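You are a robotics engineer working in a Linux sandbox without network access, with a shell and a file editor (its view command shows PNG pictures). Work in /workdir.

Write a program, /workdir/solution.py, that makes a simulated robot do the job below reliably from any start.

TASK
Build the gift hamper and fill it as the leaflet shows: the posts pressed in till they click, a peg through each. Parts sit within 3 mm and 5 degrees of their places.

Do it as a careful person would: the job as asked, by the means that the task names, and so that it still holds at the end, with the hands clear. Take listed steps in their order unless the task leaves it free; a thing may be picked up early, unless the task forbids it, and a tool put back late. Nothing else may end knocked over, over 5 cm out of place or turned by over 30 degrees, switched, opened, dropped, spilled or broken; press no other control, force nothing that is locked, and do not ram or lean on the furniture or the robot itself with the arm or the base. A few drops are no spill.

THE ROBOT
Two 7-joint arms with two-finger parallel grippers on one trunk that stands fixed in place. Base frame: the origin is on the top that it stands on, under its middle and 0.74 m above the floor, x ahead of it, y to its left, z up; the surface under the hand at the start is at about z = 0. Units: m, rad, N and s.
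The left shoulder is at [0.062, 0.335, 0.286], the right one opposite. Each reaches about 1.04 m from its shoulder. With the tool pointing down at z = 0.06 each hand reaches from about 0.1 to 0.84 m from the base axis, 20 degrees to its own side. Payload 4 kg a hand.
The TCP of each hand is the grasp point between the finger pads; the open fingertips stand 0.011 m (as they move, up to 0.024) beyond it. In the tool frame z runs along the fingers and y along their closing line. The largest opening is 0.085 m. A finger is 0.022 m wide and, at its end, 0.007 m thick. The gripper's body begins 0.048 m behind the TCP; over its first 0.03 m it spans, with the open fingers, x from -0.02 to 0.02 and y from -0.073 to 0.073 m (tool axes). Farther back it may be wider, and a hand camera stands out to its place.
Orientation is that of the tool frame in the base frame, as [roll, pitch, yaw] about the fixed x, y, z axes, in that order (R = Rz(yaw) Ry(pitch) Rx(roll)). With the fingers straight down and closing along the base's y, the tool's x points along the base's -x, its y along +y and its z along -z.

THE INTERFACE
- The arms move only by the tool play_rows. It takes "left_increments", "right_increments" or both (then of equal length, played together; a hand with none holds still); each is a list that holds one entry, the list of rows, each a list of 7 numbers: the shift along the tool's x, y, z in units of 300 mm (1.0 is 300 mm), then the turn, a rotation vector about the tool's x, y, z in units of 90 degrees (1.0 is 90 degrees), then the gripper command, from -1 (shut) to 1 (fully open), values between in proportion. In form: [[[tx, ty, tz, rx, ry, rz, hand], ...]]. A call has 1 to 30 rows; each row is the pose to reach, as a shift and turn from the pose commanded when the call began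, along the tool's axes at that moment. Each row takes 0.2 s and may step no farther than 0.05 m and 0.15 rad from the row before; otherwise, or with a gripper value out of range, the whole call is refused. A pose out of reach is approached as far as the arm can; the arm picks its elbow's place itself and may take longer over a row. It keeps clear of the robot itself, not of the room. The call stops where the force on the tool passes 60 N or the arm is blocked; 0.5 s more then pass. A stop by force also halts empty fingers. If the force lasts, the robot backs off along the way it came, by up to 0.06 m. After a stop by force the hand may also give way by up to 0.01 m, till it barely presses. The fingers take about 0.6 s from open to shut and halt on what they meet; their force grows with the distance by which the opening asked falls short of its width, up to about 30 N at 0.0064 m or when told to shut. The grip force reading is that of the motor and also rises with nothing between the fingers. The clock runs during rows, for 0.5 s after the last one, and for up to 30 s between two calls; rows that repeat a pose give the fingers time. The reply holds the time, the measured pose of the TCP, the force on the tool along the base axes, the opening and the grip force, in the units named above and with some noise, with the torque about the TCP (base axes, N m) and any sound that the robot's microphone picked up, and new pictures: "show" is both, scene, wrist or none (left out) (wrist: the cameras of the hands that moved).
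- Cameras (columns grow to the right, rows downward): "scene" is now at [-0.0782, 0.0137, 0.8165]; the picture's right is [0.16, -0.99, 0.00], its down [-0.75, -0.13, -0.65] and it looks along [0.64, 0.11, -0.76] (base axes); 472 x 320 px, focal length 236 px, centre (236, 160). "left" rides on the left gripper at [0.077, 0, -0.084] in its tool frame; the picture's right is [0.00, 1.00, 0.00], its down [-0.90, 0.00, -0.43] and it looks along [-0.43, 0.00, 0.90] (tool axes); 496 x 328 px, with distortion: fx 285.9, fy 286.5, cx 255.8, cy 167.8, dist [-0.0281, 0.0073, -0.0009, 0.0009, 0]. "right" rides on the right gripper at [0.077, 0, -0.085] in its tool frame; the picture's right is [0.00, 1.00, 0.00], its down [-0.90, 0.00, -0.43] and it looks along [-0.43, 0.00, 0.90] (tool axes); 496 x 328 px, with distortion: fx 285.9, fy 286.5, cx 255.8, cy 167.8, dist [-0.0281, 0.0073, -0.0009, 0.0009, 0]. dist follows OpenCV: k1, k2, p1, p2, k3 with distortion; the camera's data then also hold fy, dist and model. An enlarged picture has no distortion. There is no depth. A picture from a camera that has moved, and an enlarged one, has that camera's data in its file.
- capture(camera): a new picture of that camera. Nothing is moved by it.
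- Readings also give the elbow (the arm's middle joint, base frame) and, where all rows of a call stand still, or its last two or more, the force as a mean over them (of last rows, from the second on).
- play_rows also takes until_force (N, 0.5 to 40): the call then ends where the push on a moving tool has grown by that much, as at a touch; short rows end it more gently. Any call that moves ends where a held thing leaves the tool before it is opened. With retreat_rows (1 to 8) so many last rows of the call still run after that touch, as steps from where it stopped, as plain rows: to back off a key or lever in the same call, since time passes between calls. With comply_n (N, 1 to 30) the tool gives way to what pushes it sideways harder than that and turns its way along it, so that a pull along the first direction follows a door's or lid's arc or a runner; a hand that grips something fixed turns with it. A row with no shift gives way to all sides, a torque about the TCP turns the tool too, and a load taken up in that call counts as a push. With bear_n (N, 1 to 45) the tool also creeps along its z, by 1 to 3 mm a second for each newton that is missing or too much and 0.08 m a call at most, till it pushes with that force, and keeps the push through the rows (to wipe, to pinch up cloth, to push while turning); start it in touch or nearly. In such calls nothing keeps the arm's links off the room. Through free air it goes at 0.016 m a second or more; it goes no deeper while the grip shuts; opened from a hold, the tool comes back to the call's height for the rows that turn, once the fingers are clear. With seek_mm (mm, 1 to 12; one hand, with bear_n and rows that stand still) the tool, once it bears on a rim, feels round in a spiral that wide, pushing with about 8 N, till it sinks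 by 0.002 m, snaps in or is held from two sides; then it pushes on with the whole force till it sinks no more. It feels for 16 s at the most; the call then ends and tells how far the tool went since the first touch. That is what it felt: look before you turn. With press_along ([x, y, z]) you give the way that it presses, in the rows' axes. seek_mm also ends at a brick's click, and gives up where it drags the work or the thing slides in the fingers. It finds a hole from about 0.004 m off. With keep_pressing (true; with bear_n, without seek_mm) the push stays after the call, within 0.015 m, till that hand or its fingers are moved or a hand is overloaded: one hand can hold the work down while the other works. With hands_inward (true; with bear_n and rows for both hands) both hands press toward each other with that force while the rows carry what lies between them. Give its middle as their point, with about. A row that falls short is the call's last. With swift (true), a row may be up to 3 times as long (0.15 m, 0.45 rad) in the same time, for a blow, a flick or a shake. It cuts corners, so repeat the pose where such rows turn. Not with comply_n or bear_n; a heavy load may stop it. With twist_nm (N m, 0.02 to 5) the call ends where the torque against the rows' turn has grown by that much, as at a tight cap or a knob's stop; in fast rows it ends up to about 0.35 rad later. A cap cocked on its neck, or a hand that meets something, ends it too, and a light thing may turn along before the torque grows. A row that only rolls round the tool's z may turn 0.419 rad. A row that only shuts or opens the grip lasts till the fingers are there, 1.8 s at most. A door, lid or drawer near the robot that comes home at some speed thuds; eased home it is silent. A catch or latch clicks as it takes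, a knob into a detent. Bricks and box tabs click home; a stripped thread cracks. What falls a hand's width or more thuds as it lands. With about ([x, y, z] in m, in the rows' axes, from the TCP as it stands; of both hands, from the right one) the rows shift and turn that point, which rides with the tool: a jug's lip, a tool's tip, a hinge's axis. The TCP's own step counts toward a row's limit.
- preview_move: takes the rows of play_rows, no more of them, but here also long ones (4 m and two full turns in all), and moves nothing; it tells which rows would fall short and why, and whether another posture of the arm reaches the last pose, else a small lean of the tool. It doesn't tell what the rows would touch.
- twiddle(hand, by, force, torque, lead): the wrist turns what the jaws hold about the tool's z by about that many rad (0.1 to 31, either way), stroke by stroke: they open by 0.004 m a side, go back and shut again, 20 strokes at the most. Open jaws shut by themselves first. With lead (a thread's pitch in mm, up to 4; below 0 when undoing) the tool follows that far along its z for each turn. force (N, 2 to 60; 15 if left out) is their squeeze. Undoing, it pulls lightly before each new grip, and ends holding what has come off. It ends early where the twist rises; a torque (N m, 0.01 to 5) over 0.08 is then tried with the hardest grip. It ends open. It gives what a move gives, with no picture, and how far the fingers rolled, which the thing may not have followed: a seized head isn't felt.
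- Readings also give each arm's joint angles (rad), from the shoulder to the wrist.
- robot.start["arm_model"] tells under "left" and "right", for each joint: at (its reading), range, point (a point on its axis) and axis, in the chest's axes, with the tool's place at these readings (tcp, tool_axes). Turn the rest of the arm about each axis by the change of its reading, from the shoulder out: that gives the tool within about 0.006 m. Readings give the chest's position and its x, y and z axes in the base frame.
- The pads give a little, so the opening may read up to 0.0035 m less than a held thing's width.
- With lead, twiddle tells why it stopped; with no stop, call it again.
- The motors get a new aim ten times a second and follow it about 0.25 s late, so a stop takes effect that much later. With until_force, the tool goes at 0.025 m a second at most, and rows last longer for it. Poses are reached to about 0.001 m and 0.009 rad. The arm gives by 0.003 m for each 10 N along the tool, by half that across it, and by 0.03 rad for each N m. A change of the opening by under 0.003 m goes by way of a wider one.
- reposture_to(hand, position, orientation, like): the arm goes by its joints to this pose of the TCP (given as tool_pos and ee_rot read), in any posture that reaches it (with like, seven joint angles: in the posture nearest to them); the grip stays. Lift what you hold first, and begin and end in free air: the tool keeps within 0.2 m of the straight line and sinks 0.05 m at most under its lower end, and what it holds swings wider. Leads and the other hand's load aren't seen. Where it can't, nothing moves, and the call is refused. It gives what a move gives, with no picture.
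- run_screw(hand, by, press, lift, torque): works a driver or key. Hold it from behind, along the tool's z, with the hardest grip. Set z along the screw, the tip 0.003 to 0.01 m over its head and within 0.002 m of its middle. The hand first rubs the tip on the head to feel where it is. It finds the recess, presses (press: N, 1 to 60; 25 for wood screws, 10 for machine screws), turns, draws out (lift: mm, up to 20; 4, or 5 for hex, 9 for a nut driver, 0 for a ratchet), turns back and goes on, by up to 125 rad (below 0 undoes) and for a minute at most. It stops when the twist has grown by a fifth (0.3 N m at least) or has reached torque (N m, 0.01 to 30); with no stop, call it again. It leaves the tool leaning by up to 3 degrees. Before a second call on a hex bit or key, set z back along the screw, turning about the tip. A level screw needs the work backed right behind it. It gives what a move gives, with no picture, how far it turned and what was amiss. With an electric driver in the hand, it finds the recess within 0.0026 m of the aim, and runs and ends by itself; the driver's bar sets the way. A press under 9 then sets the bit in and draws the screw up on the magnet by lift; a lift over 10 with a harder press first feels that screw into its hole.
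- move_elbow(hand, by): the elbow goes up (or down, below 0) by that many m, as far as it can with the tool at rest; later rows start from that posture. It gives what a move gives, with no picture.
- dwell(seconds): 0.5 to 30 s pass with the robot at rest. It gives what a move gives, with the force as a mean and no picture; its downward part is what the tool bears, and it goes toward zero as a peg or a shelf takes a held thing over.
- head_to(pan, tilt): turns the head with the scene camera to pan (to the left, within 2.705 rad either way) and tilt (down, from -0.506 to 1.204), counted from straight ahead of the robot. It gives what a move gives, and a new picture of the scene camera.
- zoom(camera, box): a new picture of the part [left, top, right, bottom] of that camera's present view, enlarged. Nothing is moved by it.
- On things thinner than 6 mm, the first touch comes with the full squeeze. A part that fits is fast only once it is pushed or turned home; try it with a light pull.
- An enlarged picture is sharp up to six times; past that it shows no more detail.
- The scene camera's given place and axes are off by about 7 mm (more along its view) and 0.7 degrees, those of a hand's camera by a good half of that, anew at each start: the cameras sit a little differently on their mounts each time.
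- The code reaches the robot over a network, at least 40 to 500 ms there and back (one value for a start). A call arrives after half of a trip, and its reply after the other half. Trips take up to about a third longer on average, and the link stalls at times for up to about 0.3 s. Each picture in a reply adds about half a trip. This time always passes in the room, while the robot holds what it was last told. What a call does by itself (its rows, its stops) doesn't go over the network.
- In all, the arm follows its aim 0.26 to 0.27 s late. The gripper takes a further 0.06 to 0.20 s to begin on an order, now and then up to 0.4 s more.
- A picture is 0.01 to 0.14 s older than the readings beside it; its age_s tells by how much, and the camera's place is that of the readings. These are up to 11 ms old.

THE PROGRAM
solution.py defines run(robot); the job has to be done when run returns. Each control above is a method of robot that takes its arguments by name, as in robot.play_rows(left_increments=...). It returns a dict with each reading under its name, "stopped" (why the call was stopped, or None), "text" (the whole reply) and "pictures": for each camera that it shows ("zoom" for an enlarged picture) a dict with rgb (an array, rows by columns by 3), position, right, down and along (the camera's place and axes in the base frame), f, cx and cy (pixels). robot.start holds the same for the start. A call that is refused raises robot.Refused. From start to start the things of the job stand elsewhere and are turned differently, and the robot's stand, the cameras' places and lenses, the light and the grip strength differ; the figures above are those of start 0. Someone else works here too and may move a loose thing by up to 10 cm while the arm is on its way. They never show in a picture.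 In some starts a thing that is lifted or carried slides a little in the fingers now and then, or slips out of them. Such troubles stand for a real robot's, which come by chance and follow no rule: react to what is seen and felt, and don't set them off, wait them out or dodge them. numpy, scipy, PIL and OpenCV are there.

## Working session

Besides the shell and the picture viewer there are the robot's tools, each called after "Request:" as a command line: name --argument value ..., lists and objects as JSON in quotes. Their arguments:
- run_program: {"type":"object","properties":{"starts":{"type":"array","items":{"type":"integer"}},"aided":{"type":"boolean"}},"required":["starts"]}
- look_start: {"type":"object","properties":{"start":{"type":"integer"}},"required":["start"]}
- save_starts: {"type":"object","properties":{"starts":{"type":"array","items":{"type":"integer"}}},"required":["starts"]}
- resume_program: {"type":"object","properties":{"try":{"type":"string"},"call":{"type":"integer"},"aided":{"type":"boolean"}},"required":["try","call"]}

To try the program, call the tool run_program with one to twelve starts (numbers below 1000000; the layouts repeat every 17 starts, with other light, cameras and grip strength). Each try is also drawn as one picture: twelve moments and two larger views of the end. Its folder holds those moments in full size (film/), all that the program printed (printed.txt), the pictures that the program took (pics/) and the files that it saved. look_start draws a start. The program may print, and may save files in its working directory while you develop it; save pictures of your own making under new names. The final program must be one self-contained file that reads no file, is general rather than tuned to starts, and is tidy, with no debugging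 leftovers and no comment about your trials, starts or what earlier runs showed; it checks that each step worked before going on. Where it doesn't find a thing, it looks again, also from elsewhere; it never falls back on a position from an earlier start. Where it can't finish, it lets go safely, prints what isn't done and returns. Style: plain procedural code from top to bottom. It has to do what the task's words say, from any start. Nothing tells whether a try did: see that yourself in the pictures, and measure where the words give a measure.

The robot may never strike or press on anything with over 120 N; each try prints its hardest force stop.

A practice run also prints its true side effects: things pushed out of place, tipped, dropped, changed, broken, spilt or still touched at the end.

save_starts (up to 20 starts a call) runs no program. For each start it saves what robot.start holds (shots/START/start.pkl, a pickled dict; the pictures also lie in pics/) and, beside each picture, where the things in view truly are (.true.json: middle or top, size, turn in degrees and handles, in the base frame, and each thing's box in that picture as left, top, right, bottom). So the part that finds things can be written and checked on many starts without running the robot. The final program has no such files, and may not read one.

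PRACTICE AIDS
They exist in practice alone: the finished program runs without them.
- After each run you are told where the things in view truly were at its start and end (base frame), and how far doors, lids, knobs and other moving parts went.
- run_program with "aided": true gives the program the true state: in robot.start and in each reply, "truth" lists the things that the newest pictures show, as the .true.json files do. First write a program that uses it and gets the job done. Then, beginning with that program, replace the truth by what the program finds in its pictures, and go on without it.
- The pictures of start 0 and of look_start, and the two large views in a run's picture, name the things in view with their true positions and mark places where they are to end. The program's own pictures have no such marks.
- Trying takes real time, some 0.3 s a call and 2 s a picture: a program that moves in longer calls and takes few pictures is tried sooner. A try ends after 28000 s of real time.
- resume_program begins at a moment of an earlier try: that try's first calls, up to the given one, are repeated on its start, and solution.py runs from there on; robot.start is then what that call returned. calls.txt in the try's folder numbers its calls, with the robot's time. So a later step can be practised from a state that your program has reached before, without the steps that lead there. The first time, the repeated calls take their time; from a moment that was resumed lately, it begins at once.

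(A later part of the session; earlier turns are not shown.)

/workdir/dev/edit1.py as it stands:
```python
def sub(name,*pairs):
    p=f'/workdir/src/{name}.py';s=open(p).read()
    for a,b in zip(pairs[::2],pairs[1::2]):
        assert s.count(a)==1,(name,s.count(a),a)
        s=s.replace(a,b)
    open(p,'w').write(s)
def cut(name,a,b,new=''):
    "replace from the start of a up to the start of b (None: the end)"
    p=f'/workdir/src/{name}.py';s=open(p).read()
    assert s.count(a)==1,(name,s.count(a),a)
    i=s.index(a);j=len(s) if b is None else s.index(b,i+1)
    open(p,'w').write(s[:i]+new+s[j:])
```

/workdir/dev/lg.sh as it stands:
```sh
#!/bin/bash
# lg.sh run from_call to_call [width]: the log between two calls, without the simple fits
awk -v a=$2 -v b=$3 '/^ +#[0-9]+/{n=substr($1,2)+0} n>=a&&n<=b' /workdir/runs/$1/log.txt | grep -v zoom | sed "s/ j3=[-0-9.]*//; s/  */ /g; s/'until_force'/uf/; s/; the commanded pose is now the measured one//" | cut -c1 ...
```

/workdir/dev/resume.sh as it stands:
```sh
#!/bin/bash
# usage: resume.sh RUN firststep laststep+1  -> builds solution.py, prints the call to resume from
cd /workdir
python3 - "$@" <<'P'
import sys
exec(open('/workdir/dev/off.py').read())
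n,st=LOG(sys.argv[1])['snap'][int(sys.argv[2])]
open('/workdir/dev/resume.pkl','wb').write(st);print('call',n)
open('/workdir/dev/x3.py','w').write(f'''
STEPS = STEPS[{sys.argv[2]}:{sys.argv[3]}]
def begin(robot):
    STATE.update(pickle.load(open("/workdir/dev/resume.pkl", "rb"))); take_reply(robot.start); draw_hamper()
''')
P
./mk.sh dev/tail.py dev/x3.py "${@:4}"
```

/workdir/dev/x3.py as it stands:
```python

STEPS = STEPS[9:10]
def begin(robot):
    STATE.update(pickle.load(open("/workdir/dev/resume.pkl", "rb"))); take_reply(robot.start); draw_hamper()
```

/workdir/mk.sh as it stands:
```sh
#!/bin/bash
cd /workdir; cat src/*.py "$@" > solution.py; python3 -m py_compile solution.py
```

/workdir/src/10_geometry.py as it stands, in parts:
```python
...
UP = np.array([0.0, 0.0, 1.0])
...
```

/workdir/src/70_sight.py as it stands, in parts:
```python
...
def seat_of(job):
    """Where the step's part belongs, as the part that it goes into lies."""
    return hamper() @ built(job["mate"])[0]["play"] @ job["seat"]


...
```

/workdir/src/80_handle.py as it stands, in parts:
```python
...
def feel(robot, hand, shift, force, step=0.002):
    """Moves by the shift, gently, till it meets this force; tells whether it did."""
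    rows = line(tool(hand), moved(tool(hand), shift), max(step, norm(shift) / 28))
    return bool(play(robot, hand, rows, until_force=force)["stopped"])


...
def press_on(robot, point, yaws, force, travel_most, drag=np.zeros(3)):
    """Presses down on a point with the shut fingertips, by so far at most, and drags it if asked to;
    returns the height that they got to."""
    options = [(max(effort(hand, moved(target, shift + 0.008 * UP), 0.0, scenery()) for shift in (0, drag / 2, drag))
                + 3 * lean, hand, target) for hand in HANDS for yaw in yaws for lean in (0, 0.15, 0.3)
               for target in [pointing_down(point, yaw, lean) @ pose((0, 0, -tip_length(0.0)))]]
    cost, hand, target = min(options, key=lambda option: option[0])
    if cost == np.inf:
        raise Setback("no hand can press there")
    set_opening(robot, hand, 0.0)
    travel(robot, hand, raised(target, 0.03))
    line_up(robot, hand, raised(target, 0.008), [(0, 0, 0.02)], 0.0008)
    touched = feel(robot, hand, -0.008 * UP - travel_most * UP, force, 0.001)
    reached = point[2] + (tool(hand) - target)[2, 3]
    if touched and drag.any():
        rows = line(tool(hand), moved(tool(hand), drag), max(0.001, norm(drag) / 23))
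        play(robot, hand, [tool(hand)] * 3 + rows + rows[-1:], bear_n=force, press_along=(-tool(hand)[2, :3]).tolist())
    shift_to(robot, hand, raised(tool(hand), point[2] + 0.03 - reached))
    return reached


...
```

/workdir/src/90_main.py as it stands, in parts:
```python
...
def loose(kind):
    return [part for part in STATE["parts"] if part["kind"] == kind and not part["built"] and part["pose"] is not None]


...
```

```bash
cd /workdir && dev/lg.sh 025_start306 0 250 200 | grep -v "fit\[" | head -230
```

```text
STEP 9 plain divider call 0 cpu 1
 > choose plain divider cpu 1
 > slide_clear plain divider cpu 8
 > press_on cpu 72
 #1 t=824 l n=1 [515.1 126.7 213.1] F [-0.1, -1.5, 0.5] T [-0.02, -0.01, 0.02] o=0.0/29
 #2 t=827 l n=10 [615. 116.8 58.7] F [0.2, 0.2, -0.5] T [-0.01, 0.0, -0.01] o=0.0/29
 #3 t=828 l n=3 [613.3 117.7 36. ] F [0.5, 0.8, 0.9] T [0.03, -0.02, 0.01] o=0.0/29
 #4 t=829 l n=2 [615. 117.1 36.1] F [-0.3, 1.0, -0.2] T [0.03, -0.02, -0.02] o=0.0/29
 lined up [ 0.71 0.46 -0.2 ] [ 1.6 -4. -2.8]
 #5 t=832 l n=13 {uf: 6} [615.2 117.3 28.1] F [0.4, 1.6, 5.6] T [-0.02, -0.01, 0.03] o=0.0/26
 #6 t=833 l n=3 [614.9 116.4 53.7] F [0.4, -0.2, -0.1] T [-0.01, 0.03, 0.04] o=0.0/29
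 ! SETBACK in choose no way was found to bring the plain divider to its place
 > recover cpu 73
 missing before ['plain divider']
 > survey cpu 73
 #7 t=836 l n=11 [624.2 384.3 227.9] F [0.6, 1.0, 0.0] T [0.01, 0.0, -0.01] o=0.0/29
 #8 t=839 l n=10 [499. 600.4 338. ] F [0.7, 0.5, -0.1] T [0.01, 0.02, 0.02] o=0.0/29
 #9 t=843 r n=17 [578.2 0.8 339. ] F [-0.5, -0.6, 0.1] T [0.01, 0.02, 0.01] o=85.2/0
 #11 t=846 r n=10 [ 580.4 -282.7 340.1] F [0.8, -0.2, -0.9] T [-0.02, 0.02, 0.0] o=85.2/0
 #13 t=848 r n=7 [ 499.6 -453.1 342.1] F [-0.7, 0.9, 0.1] T [0.0, 0.02, 0.05] o=85.2/0
 #14 t=849 l n=5 [580.3 519.7 339.6] F [-0.9, -0.9, 0.1] T [0.03, -0.03, -0.01] o=0.0/29
 #15 t=851 l n=1 [580.8 520.1 339.7] F [0.3, -0.1, 0.0] T [-0.02, 0.0, -0.01] o=85.3/0
 #17 t=853 l n=9 [579.9 261.8 340.8] F [0.2, -0.2, -0.4] T [0.0, -0.01, 0.0] o=85.3/0
 > hunt plain divider cpu 74
 LOCATE[0] plain divider v[10, 12, 16, 18] merit=0.498 middle [613.4 117.7 2.9] z-row [-0.01 -1. -0.01]
 > look_round cpu 84
 #19 t=866 l n=9 [579.9 128.7 158.5] F [-0.7, 0.5, 0.4] T [-0.03, 0.01, 0.01] o=85.3/0
 #21 t=870 l n=14 [585.6 93.9 158.6] F [0.3, 1.4, 0.8] T [0.02, 0.02, 0.0] o=85.3/0
 #23 t=873 l n=13 [602.4 124.8 158. ] F [0.0, 0.3, -0.6] T [0.01, -0.03, 0.02] o=85.3/0
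 #24 t=876 l n=12 [614.5 152.1 158.5] F [0.2, 0.5, -0.2] T [0.0, 0.04, -0.03] o=85.3/0
 #26 t=879 l n=13 [630.5 109.8 160.3] F [0.2, 0.2, -0.4] T [0.02, 0.02, 0.02] o=85.3/0
 LOCATE[1] plain divider v[20, 22, 25, 27] merit=0.650 middle [613.7 117.4 2.3] z-row [ 0.02 -1. 0.05]
 missing after []
STEP 9 plain divider call 27 cpu 94
 > choose plain divider cpu 94
 > slide_clear plain divider cpu 101
 > press_on cpu 167
 #28 t=911 l n=1 [630.4 109.9 160.3] F [-0.6, -0.5, -0.4] T [0.0, -0.02, -0.03] o=0.1/27
 #29 t=914 l n=10 [612.8 118.7 57.9] F [-0.5, -0.7, 0.0] T [0.01, 0.04, -0.02] o=0.1/27
 #30 t=915 l n=3 [613.9 116.7 35.5] F [0.6, -0.7, -0.2] T [-0.03, 0.01, 0.02] o=0.1/27
 lined up [0.22 0.74 0.4 ] [-1.6 -3. -3.4]
 #31 t=918 l n=13 {uf: 6} [615. 116.3 27.7] F [-2.1, 0.4, 4.9] T [0.0, -0.02, 0.01] o=0.1/26
 #32 t=920 l n=4 [613.4 115.4 54.9] F [0.4, 0.0, 0.0] T [0.0, 0.01, 0.03] o=0.1/28
 ! SETBACK in choose no way was found to bring the plain divider to its place
 > recover cpu 168
 missing before ['plain divider']
 > survey cpu 168
 #33 t=923 l n=11 [628.4 355.1 230.4] F [-1.0, -0.2, 0.2] T [-0.01, 0.0, 0.02] o=0.1/28
 #34 t=925 l n=11 [500. 598.7 338.9] F [-0.5, -0.8, -0.7] T [0.0, -0.01, -0.01] o=0.1/28
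 #35 t=927 r n=6 [ 598.8 -378.1 248.3] F [-0.4, -1.0, 0.2] T [0.03, -0.03, -0.01] o=85.2/0
 #37 t=929 r n=8 [ 600. -141.2 249.4] F [-0.8, 0.9, -0.2] T [-0.02, 0.0, -0.03] o=85.2/0
 #39 t=933 r n=13 [ 498.4 -451.9 338.4] F [0.0, -0.1, -0.4] T [-0.01, 0.0, -0.01] o=85.2/0
 #40 t=934 l n=5 [601.6 600.4 252.4] F [-0.6, -0.5, 0.1] T [0.01, 0.03, -0.01] o=0.1/27
 #41 t=936 l n=1 [601.4 600.4 252.5] F [-0.5, 0.1, 0.4] T [-0.03, 0.03, -0.02] o=85.3/0
 #43 t=938 l n=8 [598.7 377.9 249. ] F [0.3, 0.3, 0.5] T [0.0, -0.03, -0.03] o=85.3/0
 #45 t=941 l n=9 [599.6 121.6 250.2] F [-0.1, -0.5, -0.3] T [-0.01, 0.01, 0.0] o=85.3/0
 > hunt plain divider cpu 169
 LOCATE[2] plain divider v[36, 38, 42, 44, 46] merit=0.371 middle [613.4 118. 4. ] z-row [-0.02 1. 0.02]
 > look_round cpu 180
 #47 t=955 l n=6 [580.6 130.4 157.2] F [-0.7, 0.1, 0.1] T [-0.01, 0.03, -0.02] o=85.3/0
 #49 t=958 l n=14 [586.3 92.4 158.9] F [0.2, -0.4, 0.1] T [0.04, 0.01, 0.0] o=85.3/0
 #50 t=959 l move_elbow {'by': 0.1} [586.3 92.5 159.3] F [0.7, 0.1, -0.1] T [-0.01, -0.02, -0.03] o=85.3/0 left hand out of reach, approached as far as the arm can: row 1
 #52 t=963 l n=13 [602.4 124.6 159.5] F [0.6, 0.0, 0.5] T [0.01, 0.02, -0.01] o=85.3/0
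 #53 t=966 l n=12 [615.1 153.5 158.8] F [-1.0, -0.2, -0.6] T [-0.01, 0.01, 0.03] o=85.3/0
 #55 t=969 l n=13 [630.3 109.5 161.6] F [0.0, 0.5, -0.3] T [0.05, 0.03, 0.01] o=85.3/0
 LOCATE[3] plain divider v[48, 51, 54, 56] merit=0.654 middle [613.4 117.4 2.3] z-row [ 0.01 -1. -0.05]
 missing after []
STEP 9 plain divider call 56 cpu 190
 > choose plain divider cpu 190
 > slide_clear plain divider cpu 197
 > press_on cpu 265
 #57 t=1001 l n=1 [630.3 109.5 161.6] F [-0.8, 0.1, -0.3] T [0.03, -0.01, 0.0] o=0.0/29
 #58 t=1003 l n=10 [612.5 117.7 57.7] F [1.0, 1.1, -0.2] T [0.02, -0.01, 0.02] o=0.0/29
 #59 t=1004 l n=3 [614.6 117.1 35.9] F [-0.3, 0.1, 0.4] T [-0.01, -0.04, 0.01] o=0.0/29
 #60 t=1005 l n=2 [613.5 116.8 37. ] F [0.7, -0.6, 0.0] T [-0.02, 0.0, 0.01] o=0.0/29
 lined up [ 0.01 0.61 -1.1 ] [-1.6 3. 0.5]
 #61 t=1009 l n=13 {uf: 6} [613.8 116.6 27.7] F [-1.3, 0.4, 5.2] T [0.0, 0.08, 0.0] o=0.0/26
 #62 t=1010 l n=4 [613.3 116.8 55.3] F [0.3, 0.5, 0.7] T [-0.02, 0.0, 0.02] o=0.0/29
 ! SETBACK in choose no way was found to bring the plain divider to its place
 > recover cpu 265
 missing before ['plain divider']
 > survey cpu 265
 #63 t=1013 l n=11 [624.7 382.4 228.2] F [0.1, -0.4, -0.3] T [-0.02, 0.06, 0.02] o=0.0/29
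 #64 t=1016 l n=10 [499.2 599.6 342.1] F [-0.1, -0.3, -0.1] T [-0.05, 0.01, 0.02] o=0.0/29
 #65 t=1020 r n=17 [578.6 0.2 338.5] F [0.8, 0.8, -0.5] T [0.01, -0.01, -0.01] o=85.2/0
 #67 t=1022 r n=10 [ 580.1 -282.9 339.9] F [0.8, 0.5, 0.8] T [-0.01, 0.02, -0.01] o=85.2/0
 #69 t=1024 r n=7 [ 497.1 -453. 340.7] F [-0.1, -0.1, -0.3] T [0.05, -0.02, 0.01] o=85.2/0
 #70 t=1026 l n=5 [581.3 520.8 338.8] F [-0.8, -0.7, 0.1] T [-0.01, 0.01, -0.01] o=0.0/28
 #71 t=1027 l n=1 [581.3 521. 338.5] F [-0.2, 1.4, 0.8] T [0.0, 0.01, -0.02] o=85.1/0
 #73 t=1030 l n=9 [578.9 262.1 340.2] F [0.0, 1.8, 0.7] T [-0.01, -0.02, -0.02] o=85.1/0
 > hunt plain divider cpu 267
 LOCATE[4] plain divider v[66, 68, 72, 74] merit=0.503 middle [612.2 118.5 1.9] z-row [-0.04 -1. -0.03]
 > look_round cpu 276
 #75 t=1042 l n=9 [579. 130.3 157.3] F [-0.1, 0.1, 0.3] T [0.01, 0.0, -0.02] o=85.1/0
 #77 t=1046 l n=14 [585.5 91.9 156.5] F [-0.5, 0.3, 0.3] T [0.01, -0.02, 0.02] o=85.1/0
 #79 t=1049 l n=13 [602.1 124.6 156.6] F [0.4, -0.5, 0.0] T [0.0, -0.03, -0.03] o=85.1/0
 #80 t=1052 l n=12 [612.2 153. 157.4] F [-0.3, -0.4, 0.2] T [0.02, 0.02, -0.01] o=85.1/0
 #82 t=1055 l n=13 [630.1 110.4 159.4] F [-0.5, 0.8, -0.1] T [0.0, 0.04, 0.0] o=85.1/0
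 LOCATE[5] plain divider v[76, 78, 81, 83] merit=0.651 middle [612.4 118.6 2.3] z-row [-0.02 -1. -0.06]
 missing after []
STEP 9 plain divider call 83 cpu 286
 > choose plain divider cpu 286
 > slide_clear plain divider cpu 293
 > press_on cpu 354
 #84 t=1087 l n=1 [630. 110.5 159.4] F [0.8, -0.4, 1.5] T [0.02, 0.0, -0.01] o=0.3/26
 #85 t=1090 l n=11 [611. 117.8 59.2] F [-0.3, 0.7, -0.1] T [-0.02, 0.0, 0.01] o=0.3/26
 #86 t=1091 l n=3 [612.9 118.7 35.8] F [0.1, 0.6, -0.6] T [0.02, 0.0, 0.0] o=0.3/26
 lined up [ 0.6 -0.21 0.1 ] [ 3.6 2. -3.6]
 #87 t=1094 l n=13 {uf: 6} [613.3 119.7 27.8] F [-0.4, 0.4, 1.2] T [-0.01, 0.03, -0.03] o=0.3/26 stopped in row 13 (left hand): UF
 #88 t=1100 l n=28 {'bear_n': 6, 'press_along': [-0.0, 0.0, 1.0]} [580.8 234.3 27.8] F [0.7, -1.1, 5.9] T [-0.07, 0.07, 0.02] o=0.3/26
 #89 t=1102 l n=4 [579.8 235.1 56.1] F [0.5, 0.5, -0.1] T [-0.01, -0.02, 0.01] o=0.3/26
 ! SETBACK in choose no way was found to bring the plain divider to its place
 > recover cpu 355
 missing before ['plain divider']
 > survey cpu 355
 #90 t=1104 l n=9 [588.4 386.3 226.3] F [0.7, 0.2, 0.6] T [-0.05, -0.02, 0.0] o=0.3/26
 #91 t=1106 l n=9 [500.4 596.6 339.9] F [0.6, -0.2, 0.4] T [-0.01, -0.01, 0.01] o=0.3/26
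 #92 t=1108 r n=6 [ 599.8 -379. 250.2] F [1.0, 0.5, 0.0] T [0.0, 0.0, 0.0] o=85.2/0
 #94 t=1111 r n=9 [ 599.9 -141.8 251.4] F [-0.4, -0.2, 0.8] T [-0.01, -0.02, -0.03] o=85.2/0
 #96 t=1114 r n=13 [ 495.6 -450.5 338.9] F [0.5, -0.6, -0.4] T [-0.04, -0.03, 0.01] o=85.2/0
 #97 t=1116 l n=5 [600.9 601.4 249.4] F [0.1, 0.1, -0.6] T [0.02, -0.01, 0.0] o=0.3/26
 #98 t=1117 l n=1 [600.6 601.5 249.6] F [-0.5, -0.2, 0.2] T [-0.01, -0.04, -0.04] o=85.1/0
 #100 t=1119 l n=8 [599.3 379.4 249.4] F [-0.7, -0.3, -0.3] T [0.03, -0.03, -0.03] o=85.1/0
 #102 t=1122 l n=9 [601. 121.2 251. ] F [-1.6, -0.4, -0.9] T [-0.02, -0.01, 0.0] o=85.1/0
 > hunt plain divider cpu 357
 LOCATE[6] plain divider v[93, 95, 99, 101, 103] merit=0.334 middle [585.6 212.2 1.8] z-row [ 0.01 -1. -0.05]
 > look_round cpu 367
 #104 t=1138 l n=16 [561.2 183.3 155.3] F [-0.4, 0.1, 0.2] T [-0.06, 0.04, -0.01] o=85.1/0
 #106 t=1141 l n=13 [574.1 217.6 156.7] F [-0.2, 0.2, -0.8] T [-0.01, -0.01, 0.04] o=85.1/0
 #107 t=1144 l n=12 [581.2 246.5 157.3] F [0.7, -0.4, -0.1] T [0.01, -0.02, 0.02] o=85.1/0
 #109 t=1147 l n=13 [604.1 206.6 159.6] F [-0.7, -0.4, 0.5] T [0.02, 0.0, -0.01] o=85.1/0
 #111 t=1149 l n=4 [641.3 197.3 149.7] F [-0.2, -0.5, -0.5] T [-0.02, -0.02, 0.0] o=85.1/0
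 LOCATE[7] plain divider v[105, 108, 110, 112] merit=0.606 middle [585.2 213.2 2.6] z-row [-0.01 -1. 0.03]
 missing after []
STEP 9 plain divider call 112 cpu 378
 > choose plain divider cpu 378
 > overview cpu 386
 #113 t=1172 l n=16 [501.4 600.6 340.7] F [-0.2, 0.2, -0.8] T [0.02, -0.01, 0.01] o=85.1/0
 #114 t=1175 r n=12 [ 631. -146.2 293.8] F [-0.8, -0.1, 0.9] T [0.0, 0.01, -0.01] o=85.2/0
 #115 t=1178 r n=11 [530.5 155.9 210.1] F [0.2, 0.0, -0.4] T [0.0, -0.01, 0.01] o=85.2/0
 > take plain divider right cost=4.0 open=18 grasp=[ 0. 0. 35.] [ 0. 3141.6 0. ] cpu 387
 > take plain divider left cost=4.0 open=39 grasp=[-56.77 25.22 12.5 ] [1547.9 313.8 313.8] cpu 387
 #117 t=1179 l n=1 [501.6 601.3 340.6] F [0.2, -0.6, -0.2] T [0.02, 0.01, 0.02] o=38.7/0
 #118 t=1182 r n=12 [ 629. -205.3 307.9] F [-0.9, -0.5, 0.9] T [0.01, 0.02, 0.0] o=85.2/0
 #119 t=1185 r n=11 [ 499.9 -450.5 341.1] F [-0.1, 0.1, -0.3] T [0.02, 0.0, -0.04] o=85.2/0
 #120 t=1189 l n=16 [569.3 265.7 86.6] F [0.1, -1.0, 0.5] T [-0.03, 0.0, 0.01] o=38.7/0
 #122 t=1190 l n=5 [569.3 268. 38.5] F [0.4, 0.6, 0.9] T [0.0, 0.0, 0.04] o=38.7/0
 #124 t=1192 l n=2 [569.4 267. 36.8] F [-0.7, 0.0, -0.3] T [0.02, 0.0, 0.01] o=38.7/0
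 #125 t=1192 l n=2 [569.3 267.9 37. ] F [0.0, 0.6, 0.5] T [-0.02, 0.0, -0.04] o=38.7/0
 lined up [-0.1 -0.21 -0.11] [-4.7 5. -2.2]
 #126 t=1194 l n=4 {uf: 5} [568.5 268.3 27.5] F [-0.2, 0.3, 0.1] T [-0.01, -0.03, 0.04] o=38.7/0
 #127 t=1195 l n=1 [568.5 268.3 27.6] F [-0.1, 0.4, 0.9] T [0.02, 0.04, 0.03] o=0.0/29
 #128 t=1196 l n=1 [568.5 268.3 27.5] F [-0.3, -0.6, -0.3] T [-0.01, -0.02, 0.01] o=38.9/0
 #129 t=1198 l n=5 [569.8 268.3 88.5] F [-0.7, -0.1, -0.4] T [0.03, 0.03, -0.01] o=38.9/0
 ! SETBACK in take the fingers did not close on the plain divider
 ! SETBACK in take the fingers did not close on the plain divider
 > recover cpu 387
 missing before ['plain divider']
 > survey cpu 387
 #130 t=1202 l n=16 [498. 601.1 336.6] F [-0.5, -0.2, 1.5] T [0.0, 0.03, 0.0] o=38.9/0
 #131 t=1206 r n=17 [578.6 -1.2 339.9] F [0.1, 0.3, 0.6] T [0.04, 0.05, -0.02] o=85.2/0
 #133 t=1208 r n=10 [ 581.1 -280.3 339.6] F [0.6, -0.5, -0.2] T [-0.01, 0.04, 0.0] o=85.2/0
 #135 t=1210 r n=7 [ 496.2 -454.6 340.1] F [0.4, 0.7, 0.3] T [-0.04, 0.0, 0.02] o=85.2/0
 #136 t=1212 l n=5 [580.1 518.4 340.5] F [0.3, 0.1, -0.1] T [-0.02, -0.02, 0.0] o=38.9/0
 #137 t=1213 l n=1 [579.8 518.7 340.1] F [0.0, 0.5, 0.2] T [0.0, 0.02, 0.01] o=85.2/0
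 #139 t=1216 l n=9 [582.5 261. 339.4] F [-0.7, 0.4, -0.3] T [-0.02, 0.0, 0.02] o=85.2/0
 > hunt plain divider cpu 389
 LOCATE[8] plain divider v[132, 134, 138, 140] merit=0.496 middle [658.1 246.1 3.5] z-row [-0. -1. 0.04]
 > look_round cpu 398
 #141 t=1228 l n=7 [620.3 249.8 159.5] F [0.2, 0.0, -0.3] T [0.03, 0.0, 0.05] o=85.2/0
 #143 t=1232 l n=14 [637.9 214.9 157.4] F [0.2, 0.0, -0.7] T [0.02, 0.0, -0.04] o=85.2/0
 #144 t=1233 l move_elbow {'by': 0.1} [637.7 214.9 157.5] F [0.7, 0.0, 0.3] T [-0.04, 0.0, -0.02] o=85.2/0 left hand out of reach, approached as far as the arm can: row 1
 #146 t=1236 l n=13 [646.6 249.5 158.7] F [0.3, 0.4, -0.1] T [0.01, 0.01, 0.02] o=85.2/0
 #147 t=1239 l n=12 [651.3 279.9 159. ] F [0.0, -0.2, -0.2] T [0.01, -0.02, 0.02] o=85.2/0
 #149 t=1243 l n=13 [676.9 241.4 161.4] F [-0.7, -1.0, -0.2] T [-0.02, 0.02, -0.03] o=85.2/0
 LOCATE[9] plain divider v[142, 145, 148, 150] merit=0.669 middle [657.7 245.5 2.8] z-row [ 0. -1. -0.05]
 missing after []
STEP 9 plain divider call 150 cpu 408
 > choose plain divider cpu 408
 > overview cpu 413
 #151 t=1261 l n=15 [500.4 601.2 338.7] F [0.2, 0.4, 0.1] T [0.0, 0.01, 0.05] o=85.2/0
 #152 t=1264 r n=12 [ 617.4 -145. 290.9] F [0.5, 0.0, 0.1] T [-0.03, 0.01, -0.02] o=85.2/0
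 #153 t=1267 r n=11 [510.4 154.5 209.8] F [0.2, 0.6, -1.2] T [-0.02, 0.0, 0.0] o=85.2/0
 > take plain divider right cost=2.5 open=18 grasp=[20. 0. 35.] [ 0. 3141.6 0. ] cpu 413
 > take plain divider left cost=1.5 open=39 grasp=[-47.5 22.81 12.5 ] [ 0. 2221.4 -2221.4] cpu 413
 #155 t=1268 l n=1 [500.7 601.1 338.5] F [0.1, -1.0, 0.3] T [0.02, 0.05, -0.02] o=39.0/0
 #156 t=1271 r n=12 [ 612.3 -202.2 304.2] F [0.9, -0.7, -0.6] T [0.03, 0.02, 0.01] o=85.2/0
 #157 t=1274 r n=11 [ 501. -451.2 340.5] F [0.8, -0.7, 0.1] T [-0.01, 0.0, 0.03] o=85.2/0
 #158 t=1276 l n=9 [657.9 426.5 225.6] F [-0.4, 0.6, 1.0] T [-0.01, -0.02, -0.02] o=39.0/0
 #159 t=1279 l n=9 [704.3 231.5 83.8] F [0.0, 0.5, 0.2] T [-0.01, 0.02, -0.02] o=39.0/0
 #161 t=1280 l n=4 [703.3 232.2 39.7] F [0.4, 0.1, 0.7] T [0.01, 0.02, -0.01] o=39.0/0
 #163 t=1281 l n=2 [704.3 233.2 38.9] F [0.3, -1.0, 0.3] T [0.0, -0.01, 0.0] o=39.0/0
 #164 t=1282 l n=2 [703.3 231.9 38.6] F [-0.5, 0.1, 0.3] T [0.0, -0.02, -0.01] o=39.0/0
 lined up [0.46 0.14 0.21] [-1.6 2. -3.6]
 #165 t=1284 l n=5 {uf: 5} [702.1 232.6 24.7] F [0.4, 0.3, -0.6] T [0.04, 0.03, -0.01] o=39.0/0
 #166 t=1285 l n=1 [702. 232.7 24.4] F [-0.4, -0.3, -0.7] T [0.0, 0.04, 0.0] o=25.0/36
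 #167 t=1287 l n=7 [703.6 232.8 84.8] F [-0.1, 0.1, -0.1] T [-0.02, 0.0, 0.01] o=25.0/36
 LOAD moved 0.0mm 0mrad [-0.04 -0.01 0.01] [ 0. -0. -0.1]
 > hand_over plain divider right cost=2.5 open=18 grasp=[20. 0. 35.] [ 0. 3141.6 0. ] cpu 413
 #169 t=1292 l n=18 [648.2 12.2 208.2] F [0.1, 0.1, -0.1] T [-0.01, -0.02, -0.01] o=25.0/36
 #170 t=1296 l n=17 [628.7 -28.8 258.9] F [0.0, -0.2, -0.5] T [-0.04, 0.01, 0.01] o=25.0/36
 LOAD moved 0.1mm 0mrad [-0.07 -0.04 -0. ] [ 0. -0. 0.2]
 #172 t=1297 r n=1 [ 501.3 -450.6 340.6] F [-0.2, 0.0, 0.8] T [0.02, -0.02, 0.0] o=18.6/0
 #173 t=1301 r n=16 [ 576.8 -204.5 325.1] F [-0.1, 0.7, -0.3] T [0.03, 0.02, -0.02] o=18.6/0
 #174 t=1305 r n=16 [ 637.5 -112.4 327.7] F [0.5, -0.7, -0.1] T [0.01, 0.0, 0.07] o=18.6/0
 #176 t=1306 r n=4 [655.2 -88.5 315.1] F [-0.1, 0.0, 0.7] T [-0.03, -0.01, 0.0] o=18.6/0
 #178 t=1308 r n=2 [654.9 -88.5 314.6] F [-0.3, -0.8, 0.3] T [-0.01, -0.01, -0.03] o=18.6/0
 #179 t=1308 r n=2 [656.2 -88.3 314.5] F [-0.1, 0.1, 1.2] T [0.02, 0.0, 0.02] o=18.6/0
 #180 t=1309 r n=2 [656.1 -88.3 314.6] F [0.2, 0.6, -0.7] T [0.01, 0.0, -0.01] o=18.6/0
 #181 t=1310 r n=2 [656.1 -88.4 313.3] F [0.0, -0.5, 0.6] T [0.04, 0.01, 0.0] o=18.6/0
 lined up [ 0.08 -0.38 0.31] [-0.5 -0.8 -2.5]
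 #182 t=1313 r n=9 {uf: 5} [670.3 -70.6 303.8] F [-0.5, -1.5, -0.4] T [0.03, 0.02, -0.01] o=18.6/0
 #183 t=1314 r n=1 [670.3 -70.5 303.7] F [0.5, 0.0, -0.3] T [0.04, -0.02, 0.0] o=4.0/31
 #184 t=1315 l n=1 [628.7 -28.8 258.7] F [0.1, 0.4, 0.7] T [-0.03, -0.03, 0.03] o=38.6/0
 #185 t=1317 l n=6 [602.7 13.4 292.4] F [-0.6, 1.1, 0.0] T [0.0, 0.02, 0.01] o=38.6/0
 LOAD moved 0.1mm 0mrad [-0.02 0.05 0.06] [-0. 0. 0.3]
 > seat_part plain divider cpu 414
 > aim_at_seat plain divider cpu 414
 #187 t=1321 l n=16 [631.6 267. 318.1] F [0.0, -0.3, 0.4] T [0.0, -0.01, 0.0] o=38.6/0
 #188 t=1324 l n=16 [500.6 601.4 339.2] F [-0.7, -0.1, -0.3] T [-0.02, -0.01, 0.04] o=38.6/0
 #189 t=1328 r n=16 [509.9 132.5 240.3] F [-0.6, 0.1, -0.2] T [0.02, 0.01, 0.01] o=4.0/32
 #190 t=1332 r n=16 [487.5 144. 185.1] F [-0.5, 0.7, 0.5] T [0.06, 0.0, 0.0] o=4.0/32
 LOAD moved 0.1mm 0mrad [-0.01 -0.09 -0.03] [0.1 0.1 0.2]
 #192 t=1334 r n=4 [487.3 140.5 153.2] F [0.1, 0.9, 0.1] T [-0.02, 0.0, 0.01] o=4.0/32
 LOAD moved 0.0mm 0mrad [0.02 0. 0.01] [-0. 0. 0.1]
 #194 t=1336 r n=2 [488.9 141.2 149.3] F [-0.4, -0.7, -0.4] T [0.02, 0.0, -0.01] o=4.0/32
 #195 t=1337 r n=2 [488.8 141.3 150.3] F [-0.2, 0.2, -0.3] T [0.01, -0.01, 0.03] o=4.0/32
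 #196 t=1338 r n=2 [489.3 142.2 150.1] F [0.9, 0.1, 0.0] T [-0.02, -0.01, 0.02] o=4.0/32
 lined up [-0.28 -0.06 0.03] [ 1.1 -3.3 -0.4]
 > thread plain divider cpu 415
```

View /workdir/runs/025_start306/film.png

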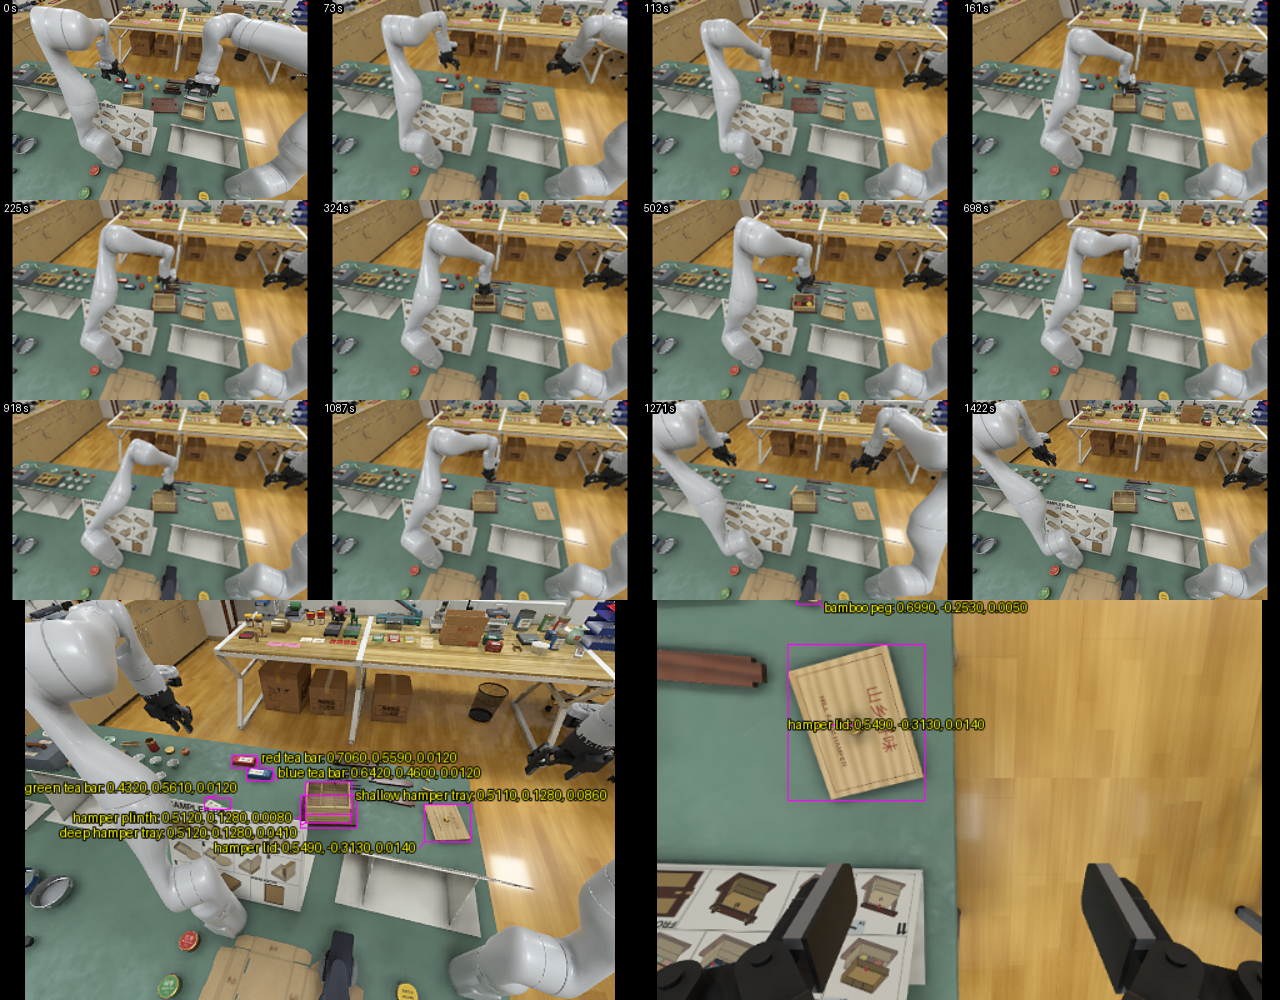

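```bash
cd /workdir && export OMP_NUM_THREADS=1 OPENBLAS_NUM_THREADS=1 && python3 - <<'E'
exec(open('/workdir/dev/edit1.py').read())
sub('80_handle','''    touched = feel(robot, hand, -0.008 * UP - travel_most * UP, force, 0.001)
''','''    touched = feel(robot, hand, -0.008 * UP - travel_most * UP, 2.5 if drag.any() else force, 0.001)
''')
E
grep -n "STEP 1[0-3]\|SETBACK\|SEATED.*bar\|centre_bar" runs/024_start307/log.txt | cut -c1-150; echo; grep -n "STEP 1[0-3]\|SETBACK\|SEATED.*bar\|centre_bar" runs/024_start309/log.txt | cut -c1-150; dev/resume.sh 024_start307 12 13
```

```text
58: ! SETBACK in take the deep tray slipped out of the fingers
394: ! SETBACK in aim_at_seat the pale jar slipped out of the fingers
395: ! SETBACK in seat_part the pale jar slipped out of the fingers
1010:STEP 10 red bar call 499 cpu 116
1084: SEATED red bar miss=1.6 [-1.6  -0.24 -0.66] [-0.3 -0.1  6.3]
1089:STEP 11 green bar call 533 cpu 121
1109: ! SETBACK in take the green bar slipped out of the fingers
1141:STEP 11 green bar call 566 cpu 142
1219: SEATED green bar miss=0.7 [-0.64  0.31 -0.76] [-0.6 -0.1  2. ]
1224:STEP 12 blue bar call 604 cpu 146
1297: SEATED blue bar miss=2.8 [-2.52 -1.18 -0.45] [ 0.3 -0.2 -2.8]
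1298: > centre_bar blue bar blue bar cpu 150
1327: SEATED blue bar miss=2.8 [-2.63 -0.82 -0.47] [ 0.4 -0.1 -3.8]
1328: > centre_bar blue bar blue bar cpu 152
1358: SEATED blue bar miss=2.6 [-2.5  -0.73 -0.49] [ 0.4 -0.1 -4. ]
1359: > centre_bar blue bar blue bar cpu 154
1389: SEATED blue bar miss=2.6 [-2.45 -0.72 -0.5 ] [ 0.4 -0.1 -4.1]
1421:STEP 12 blue bar call 700 cpu 167
1437: ! SETBACK in take the fingers did not close on the blue bar
1438: ! SETBACK in choose the fingers did not close on the blue bar
1475:STEP 12 blue bar call 732 cpu 240
1495: SEATED blue bar miss=3.1 [-2.45 -1.89 -0.28] [-0.1 -0.3  0.8]
1496: > centre_bar blue bar blue bar cpu 242
1525: SEATED blue bar miss=0.8 [-0.49 -0.64 -0.53] [ 0.4 -0.1 -0.3]
1530:STEP 13 lid call 753 cpu 244

915:STEP 10 red bar call 443 cpu 68
988: SEATED red bar miss=0.4 [-0.44 -0.08 -0.57] [-0.4  0.1 -4.5]
993:STEP 11 green bar call 476 cpu 73
1065: SEATED green bar miss=1.6 [-0.59 -1.51 -0.31] [-0.1  0.  -0.4]
1070:STEP 12 blue bar call 508 cpu 77
1141: SEATED blue bar miss=2.7 [-1.91 -1.9  -0.26] [-0.  -0.2  0.6]
1142: > centre_bar blue bar blue bar cpu 80
1172: SEATED blue bar miss=2.7 [-1.81 -1.94 -0.29] [-0.  -0.2  0.9]
1173: > centre_bar blue bar blue bar cpu 83
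1205: SEATED blue bar miss=2.7 [-1.88 -1.93 -0.26] [ 0.  -0.2  0.3]
1206: > centre_bar blue bar blue bar cpu 85
1236: SEATED blue bar miss=2.7 [-1.89 -1.93 -0.33] [ 0.  -0.2  0.4]
1268:STEP 12 blue bar call 605 cpu 99
1285: ! SETBACK in take the fingers did not close on the blue bar
1286: ! SETBACK in choose the fingers did not close on the blue bar
1323:STEP 12 blue bar call 638 cpu 142
1343: SEATED blue bar miss=2.8 [-2.09 -1.93 -0.23] [ 0.  -0.2 -0.2]
1344: > centre_bar blue bar blue bar cpu 144
1373: SEATED blue bar miss=2.8 [-2.05 -1.93 -0.23] [ 0.  -0.1 -0.5]
1374: > centre_bar blue bar blue bar cpu 146
1403: SEATED blue bar miss=2.8 [-2.08 -1.94 -0.23] [ 0.  -0.1 -0.4]
1404: > centre_bar blue bar blue bar cpu 148
1434: SEATED blue bar miss=2.8 [-2.08 -1.93 -0.23] [ 0.  -0.1 -0.5]
1466:STEP 12 blue bar call 707 cpu 161
1482: ! SETBACK in take the fingers did not close on the blue bar
1483: ! SETBACK in choose the fingers did not close on the blue bar
1520:STEP 12 blue bar call 739 cpu 231
1540: SEATED blue bar miss=2.1 [-2.07 -0.43 -0.46] [ 0.5 -0.2 -6.6]
1545:STEP 13 lid call 746 cpu 233
1959: ! SETBACK in aim_at_seat the peg slipped out of the fingers
1960: ! SETBACK in seat_part the peg slipped out of the fingers
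2097: ! SETBACK in set_down the peg slipped out of the fingers
2098: ! SETBACK in choose the peg slipped out of the fingers
call 604
```

Request:
resume_program --try "024_start307" --call 604

```text
start 307: the program ran to its end; ended at 1249 s after 33 calls; force stops 0; side effects: none; picture: runs/026_start307/film.png
truly, at the start (base frame, m): hamper plinth middle [0.516, 0.107, 0.008], turned 91.0 degrees; deep hamper tray middle [0.461, 0.346, 0.03], turned -21.0 degrees; shallow hamper tray middle [0.509, -0.113, 0.021], turned 85.0 degrees; long notched divider middle [0.656, 0.122, 0.02], turned 86.0 degrees; short notched divider middle [0.682, 0.12, 0.02], turned 86.0 degrees; plain divider middle [0.734, 0.116, 0.018], turned 86.0 degrees; plain divider middle [0.708, 0.118, 0.018], turned 86.0 degrees; small dark honey jar middle [0.751, 0.279, 0.021], turned 145.0 degrees; small dark honey jar middle [0.435, 0.589, 0.021], turned -38.0 degrees; small pale honey jar middle [0.623, 0.436, 0.021], turned -36.0 degrees; small pale honey jar middle [0.722, 0.382, 0.021], turned 61.0 degrees; red tea bar middle [0.733, 0.537, 0.012], turned 50.0 degrees; green tea bar middle [0.455, 0.473, 0.012], turned 92.0 degrees; blue tea bar middle [0.587, 0.622, 0.012], turned -50.0 degrees; hamper lid middle [0.513, -0.309, 0.014], turned -109.0 degrees; bamboo peg middle [0.729, -0.249, 0.005], turned 38.0 degrees
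truly, at the end (base frame, m): hamper plinth middle [0.516, 0.107, 0.008], turned 91.0 degrees; deep hamper tray middle [0.517, 0.107, 0.041], turned -89.0 degrees; shallow hamper tray middle [0.516, 0.106, 0.086], turned -89.0 degrees; long notched divider middle [0.517, 0.107, 0.035], turned 91.0 degrees; short notched divider middle [0.517, 0.107, 0.035], turned -179.0 degrees; plain divider middle [0.515, 0.132, 0.087], turned 1.0 degrees; plain divider middle [0.516, 0.081, 0.087], turned 1.0 degrees; small dark honey jar middle [0.545, 0.071, 0.041], turned 169.0 degrees; small dark honey jar middle [0.487, 0.144, 0.041], turned -60.0 degrees; small pale honey jar middle [0.544, 0.145, 0.041], turned -80.0 degrees; small pale honey jar middle [0.49, 0.07, 0.041], turned -144.0 degrees; red tea bar middle [0.519, 0.056, 0.086], turned 91.0 degrees; green tea bar middle [0.517, 0.106, 0.086], turned -89.0 degrees; blue tea bar middle [0.517, 0.158, 0.086], turned -88.0 degrees; hamper lid middle [0.513, -0.309, 0.014], turned -109.0 degrees; hamper handle rail middle [0.781, -0.088, 0.007], turned 86.0 degrees
The hamper is built and filled.
```

```bash
cd /workdir && export OMP_NUM_THREADS=1 OPENBLAS_NUM_THREADS=1 && dev/lg.sh 026_start307 0 250 170 | grep -v "fit\[" | tail -32; dev/lg.sh 024_start309 520 560 170 | grep -v "fit\[" | head -70
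```

```text
 #10 t=1206 l n=7 {uf: 5} [588.2 621. 38.5] F [-0.4, 0.5, 1.1] T [0.02, 0.02, -0.01] o=57.0/0
 #11 t=1207 l n=1 [588.2 621.3 38.9] F [-0.4, -0.2, 2.9] T [0.0, 0.0, 0.02] o=42.8/27
 #12 t=1210 l n=7 [588.7 621. 97.1] F [1.0, -0.1, -0.5] T [0.0, 0.0, 0.02] o=42.8/27
 LOAD moved 1.2mm 3mrad [ 1.02 0.07 -0.71] [-0.1 -1. 2.3]
 > seat_part blue bar cpu 3
 > aim_at_seat blue bar cpu 3
 #14 t=1212 l n=9 [608.1 369.3 157.3] F [-0.3, -0.7, -1.5] T [0.01, 0.03, 0.03] o=42.8/27
 #15 t=1215 l n=9 [516.9 157. 181.4] F [1.1, -0.7, -0.5] T [0.01, 0.0, 0.01] o=42.8/25
 LOAD moved 4.5mm 4mrad [ 0.11 -0. -4.48] [ 1.7 3.6 -0.9]
 #17 t=1217 l n=3 [515.4 158.2 155.4] F [0.9, 0.3, -1.2] T [-0.05, 0.01, -0.02] o=42.1/25
 LOAD moved 0.1mm 1mrad [-0.02 -0.03 -0.07] [0.5 0.5 0.6]
 #19 t=1219 l n=2 [517. 157. 152.1] F [-0.6, 0.2, -0.9] T [-0.02, 0.03, -0.01] o=42.8/25
 #20 t=1221 l n=2 [517.1 157. 151.9] F [-0.2, -0.3, -1.7] T [0.04, -0.01, -0.01] o=42.8/24
 lined up [-0.28 0.31 -0.31] [-0.7 -8.1 1.7]
 > enter blue bar cpu 4
 #21 t=1222 l n=6 {uf: 3} [517.6 157.2 146.1] F [0.5, -0.6, -1.1] T [0.0, -0.01, -0.01] o=42.8/25
 > push_home blue bar cpu 4
 #22 t=1224 l n=6 {uf: 6} [517.6 157.2 135.7] F [0.0, -0.5, 0.0] T [0.01, 0.02, 0.02] o=42.8/25
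 > let_go cpu 4
 #23 t=1226 l n=1 [518.8 157.3 135.9] F [0.6, -0.7, -0.2] T [-0.03, 0.02, -0.02] o=46.8/0
 #24 t=1228 l n=5 [517.7 158.3 195.8] F [0.4, 0.1, 0.4] T [0.01, 0.0, -0.01] o=46.8/0
 > look_round cpu 4
 #25 t=1230 l n=7 [480.9 167.9 217.4] F [-0.2, -0.3, 0.2] T [0.0, 0.02, 0.01] o=46.8/0
 #26 t=1231 l n=1 [481. 167.8 217.2] F [0.2, -0.7, 1.1] T [-0.01, 0.02, 0.01] o=85.0/0
 #28 t=1235 l n=14 [492.8 142.8 220.2] F [-0.3, 0.3, 0.4] T [0.04, 0.0, -0.01] o=85.0/0
 #30 t=1239 l n=13 [502.6 165.3 219.2] F [-0.6, -0.1, 0.0] T [-0.02, 0.0, 0.02] o=85.0/0
 #31 t=1242 l n=12 [512.6 182.6 219.3] F [-0.5, -0.7, 0.3] T [-0.01, 0.0, 0.01] o=85.0/0
 SEATED blue bar miss=2.1 [-2.03 -0.67 -0.5 ] [ 0.4 -0. 10.9]
 PLAY [-0.18 0.17 0. ] [0. 0. 5.6] [-0.2 -0.25 0. ] [ 0. 0. -1.]
 > withdraw cpu 7
 #33 t=1249 l n=15 [497.3 599.4 337.9] F [0.4, 0.8, 0.3] T [0.01, -0.03, 0.0] o=85.0/0
END call 33 cpu 6.574549446 peak MB 157
 #520 t=884 l n=7 [723.7 512.8 97.5] F [-0.4, -0.5, -1.6] T [-0.03, -0.01, -0.01] o=42.9/41
 LOAD moved 0.8mm 5mrad [-0.01 0.09 -0.76] [-0.3 5. 0.9]
 > seat_part blue bar cpu 77
 > aim_at_seat blue bar cpu 77
 #522 t=888 l n=15 [532.3 169.7 181.2] F [0.4, 0.2, -0.9] T [0.0, -0.04, 0.01] o=42.9/40
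 LOAD moved 0.0mm 1mrad [0.01 0.01 0.04] [0.1 1.1 0.3]
 #524 t=890 l n=4 [536.4 168.4 149.7] F [-1.1, -0.1, -1.6] T [0.02, -0.01, 0.0] o=42.9/41
 LOAD moved 0.1mm 1mrad [0.02 0.03 0.06] [ 0.3 -1.4 -0.4]
 #526 t=892 l n=2 [535.6 168.5 146.3] F [0.5, 1.4, -1.3] T [-0.02, 0.0, 0.0] o=42.9/40
 #527 t=893 l n=2 [536.1 169.4 146.2] F [0.7, -0.1, 0.0] T [-0.03, 0.0, 0.0] o=42.9/41
 lined up [ 0.26 0.04 -0.11] [-0.7 -0.1 -2.5]
 > enter blue bar cpu 78
 #528 t=895 l n=6 {uf: 3} [536.5 169.5 141.1] F [-0.2, 0.1, -1.2] T [-0.04, 0.02, 0.01] o=42.9/41
 > push_home blue bar cpu 78
 #529 t=897 l n=6 {uf: 6} [537.4 170.4 130.7] F [0.5, -0.8, -0.6] T [0.0, -0.01, 0.01] o=42.9/41
 > let_go cpu 78
 #530 t=898 l n=1 [537.3 170.4 130.4] F [0.3, 0.0, -0.4] T [0.04, 0.01, 0.0] o=47.3/0
 #531 t=900 l n=5 [535.8 170.8 190.9] F [-0.2, -0.3, -0.6] T [0.0, -0.01, -0.01] o=47.3/0
 > look_round cpu 78
 #532 t=902 l n=7 [507.1 178.7 213. ] F [0.6, 0.2, -1.4] T [0.0, -0.01, -0.01] o=47.3/0
 #533 t=903 l n=1 [506.9 178.5 214.1] F [0.7, 0.0, 0.3] T [0.02, -0.02, -0.01] o=85.1/0
 #535 t=906 l n=14 [514.8 145.9 215.1] F [1.7, -0.9, 0.4] T [-0.02, -0.05, -0.02] o=85.1/0
 #537 t=910 l n=13 [525.5 173.8 215. ] F [-0.5, 0.0, 0.4] T [-0.02, 0.0, -0.02] o=85.1/0
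 #538 t=913 l n=12 [533. 199.2 214.2] F [0.9, -0.8, 0.6] T [0.0, 0.0, -0.01] o=85.1/0
 SEATED blue bar miss=2.7 [-1.91 -1.9 -0.26] [-0. -0.2 0.6]
 > centre_bar blue bar blue bar cpu 80
 > press_on cpu 80
 #540 t=916 l n=1 [533. 199.2 214.1] F [-0.3, 0.1, -1.0] T [0.01, 0.0, 0.01] o=0.1/33
 #541 t=919 l n=10 [537.2 172.5 153.3] F [-0.8, 0.0, -0.2] T [-0.03, -0.02, -0.01] o=0.1/32
 #542 t=920 l n=3 [536.7 170.3 129.2] F [-0.4, -0.9, -0.1] T [0.02, -0.06, 0.05] o=0.1/33
 #543 t=921 l n=2 [538.2 171.2 129.7] F [0.0, 0.0, -0.5] T [0.03, 0.0, 0.01] o=0.1/32
 lined up [0.71 0.14 0.41] [ 5.6 -2. 2.3]
 #544 t=924 l n=10 {uf: 3} [538.2 171.2 122. ] F [-0.4, 0.5, 0.4] T [0.03, 0.01, 0.01] o=0.1/33 stopped in row 10 (left hand): UF
 #545 t=926 l n=6 {uf: 8} [536.2 169.7 122.1] F [0.0, 0.2, -1.2] T [0.03, 0.0, 0.02] o=0.1/33
 #546 t=928 l n=4 [536. 169.8 151.5] F [0.2, -0.3, -0.2] T [0.02, -0.02, 0.02] o=0.1/33
 > look_round cpu 81
 #547 t=930 l n=7 [506.6 178.2 215.3] F [0.7, 0.5, 0.1] T [-0.01, -0.01, 0.01] o=0.1/33
 #548 t=931 l n=1 [506.7 178.1 215.1] F [-1.0, 0.6, 0.6] T [-0.01, 0.01, -0.01] o=84.9/0
 #550 t=935 l n=14 [516.1 147.1 214.5] F [-0.3, -0.2, -0.8] T [0.0, 0.02, 0.0] o=84.9/0
 #552 t=938 l n=13 [524.7 175.4 215.1] F [-0.1, -0.6, -0.7] T [0.02, 0.03, 0.0] o=84.9/0
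 #553 t=941 l n=12 [533.9 198.9 215.2] F [0.3, 0.3, 0.1] T [0.0, 0.02, -0.02] o=84.9/0
 SEATED blue bar miss=2.7 [-1.81 -1.94 -0.29] [-0. -0.2 0.9]
 > centre_bar blue bar blue bar cpu 83
 > press_on cpu 83
 #555 t=945 l n=1 [533.8 199. 215.2] F [0.9, -0.9, -0.1] T [0.02, 0.01, 0.01] o=0.0/30
 #556 t=947 l n=10 [536.9 171.2 151.7] F [-0.4, 0.6, 0.0] T [0.01, -0.03, 0.0] o=0.0/30
 #557 t=948 l n=3 [538.5 170.8 130. ] F [0.1, -0.6, 0.0] T [0.01, -0.01, -0.01] o=0.0/31
 #558 t=950 l n=2 [538.4 170.8 130.1] F [0.3, 0.0, 0.4] T [0.02, 0.01, -0.01] o=0.0/31
 #559 t=950 l n=2 [537.3 170.6 130.1] F [-0.6, 0.7, -0.1] T [-0.02, 0.02, -0.02] o=0.0/30
 lined up [ 0.01 0.37 -0.15] [ 0.6 5. -1.9]
 #560 t=953 l n=10 {uf: 3} [535.8 170. 121.7] F [-0.1, 1.1, 0.4] T [0.0, 0.04, 0.0] o=0.0/31 stopped in row 10 (left hand): UF
```

```bash
cd /workdir && export OMP_NUM_THREADS=1 OPENBLAS_NUM_THREADS=1 && cat > dev/x4.py <<'E'
_begin = begin
def begin(robot):
    _begin(robot)
    loose("blue bar")[0]["pose"] = seat_of(STEPS[0])
E
dev/resume.sh 024_start309 12 13 dev/x4.py; sed -n '538,541p' runs/024_start309/calls.txt | cut -c1-200
```

```text
call 508
538 912.9 s play_rows
539 913.0 s zoom
540 916.5 s play_rows
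541 919.1 s play_rows
```

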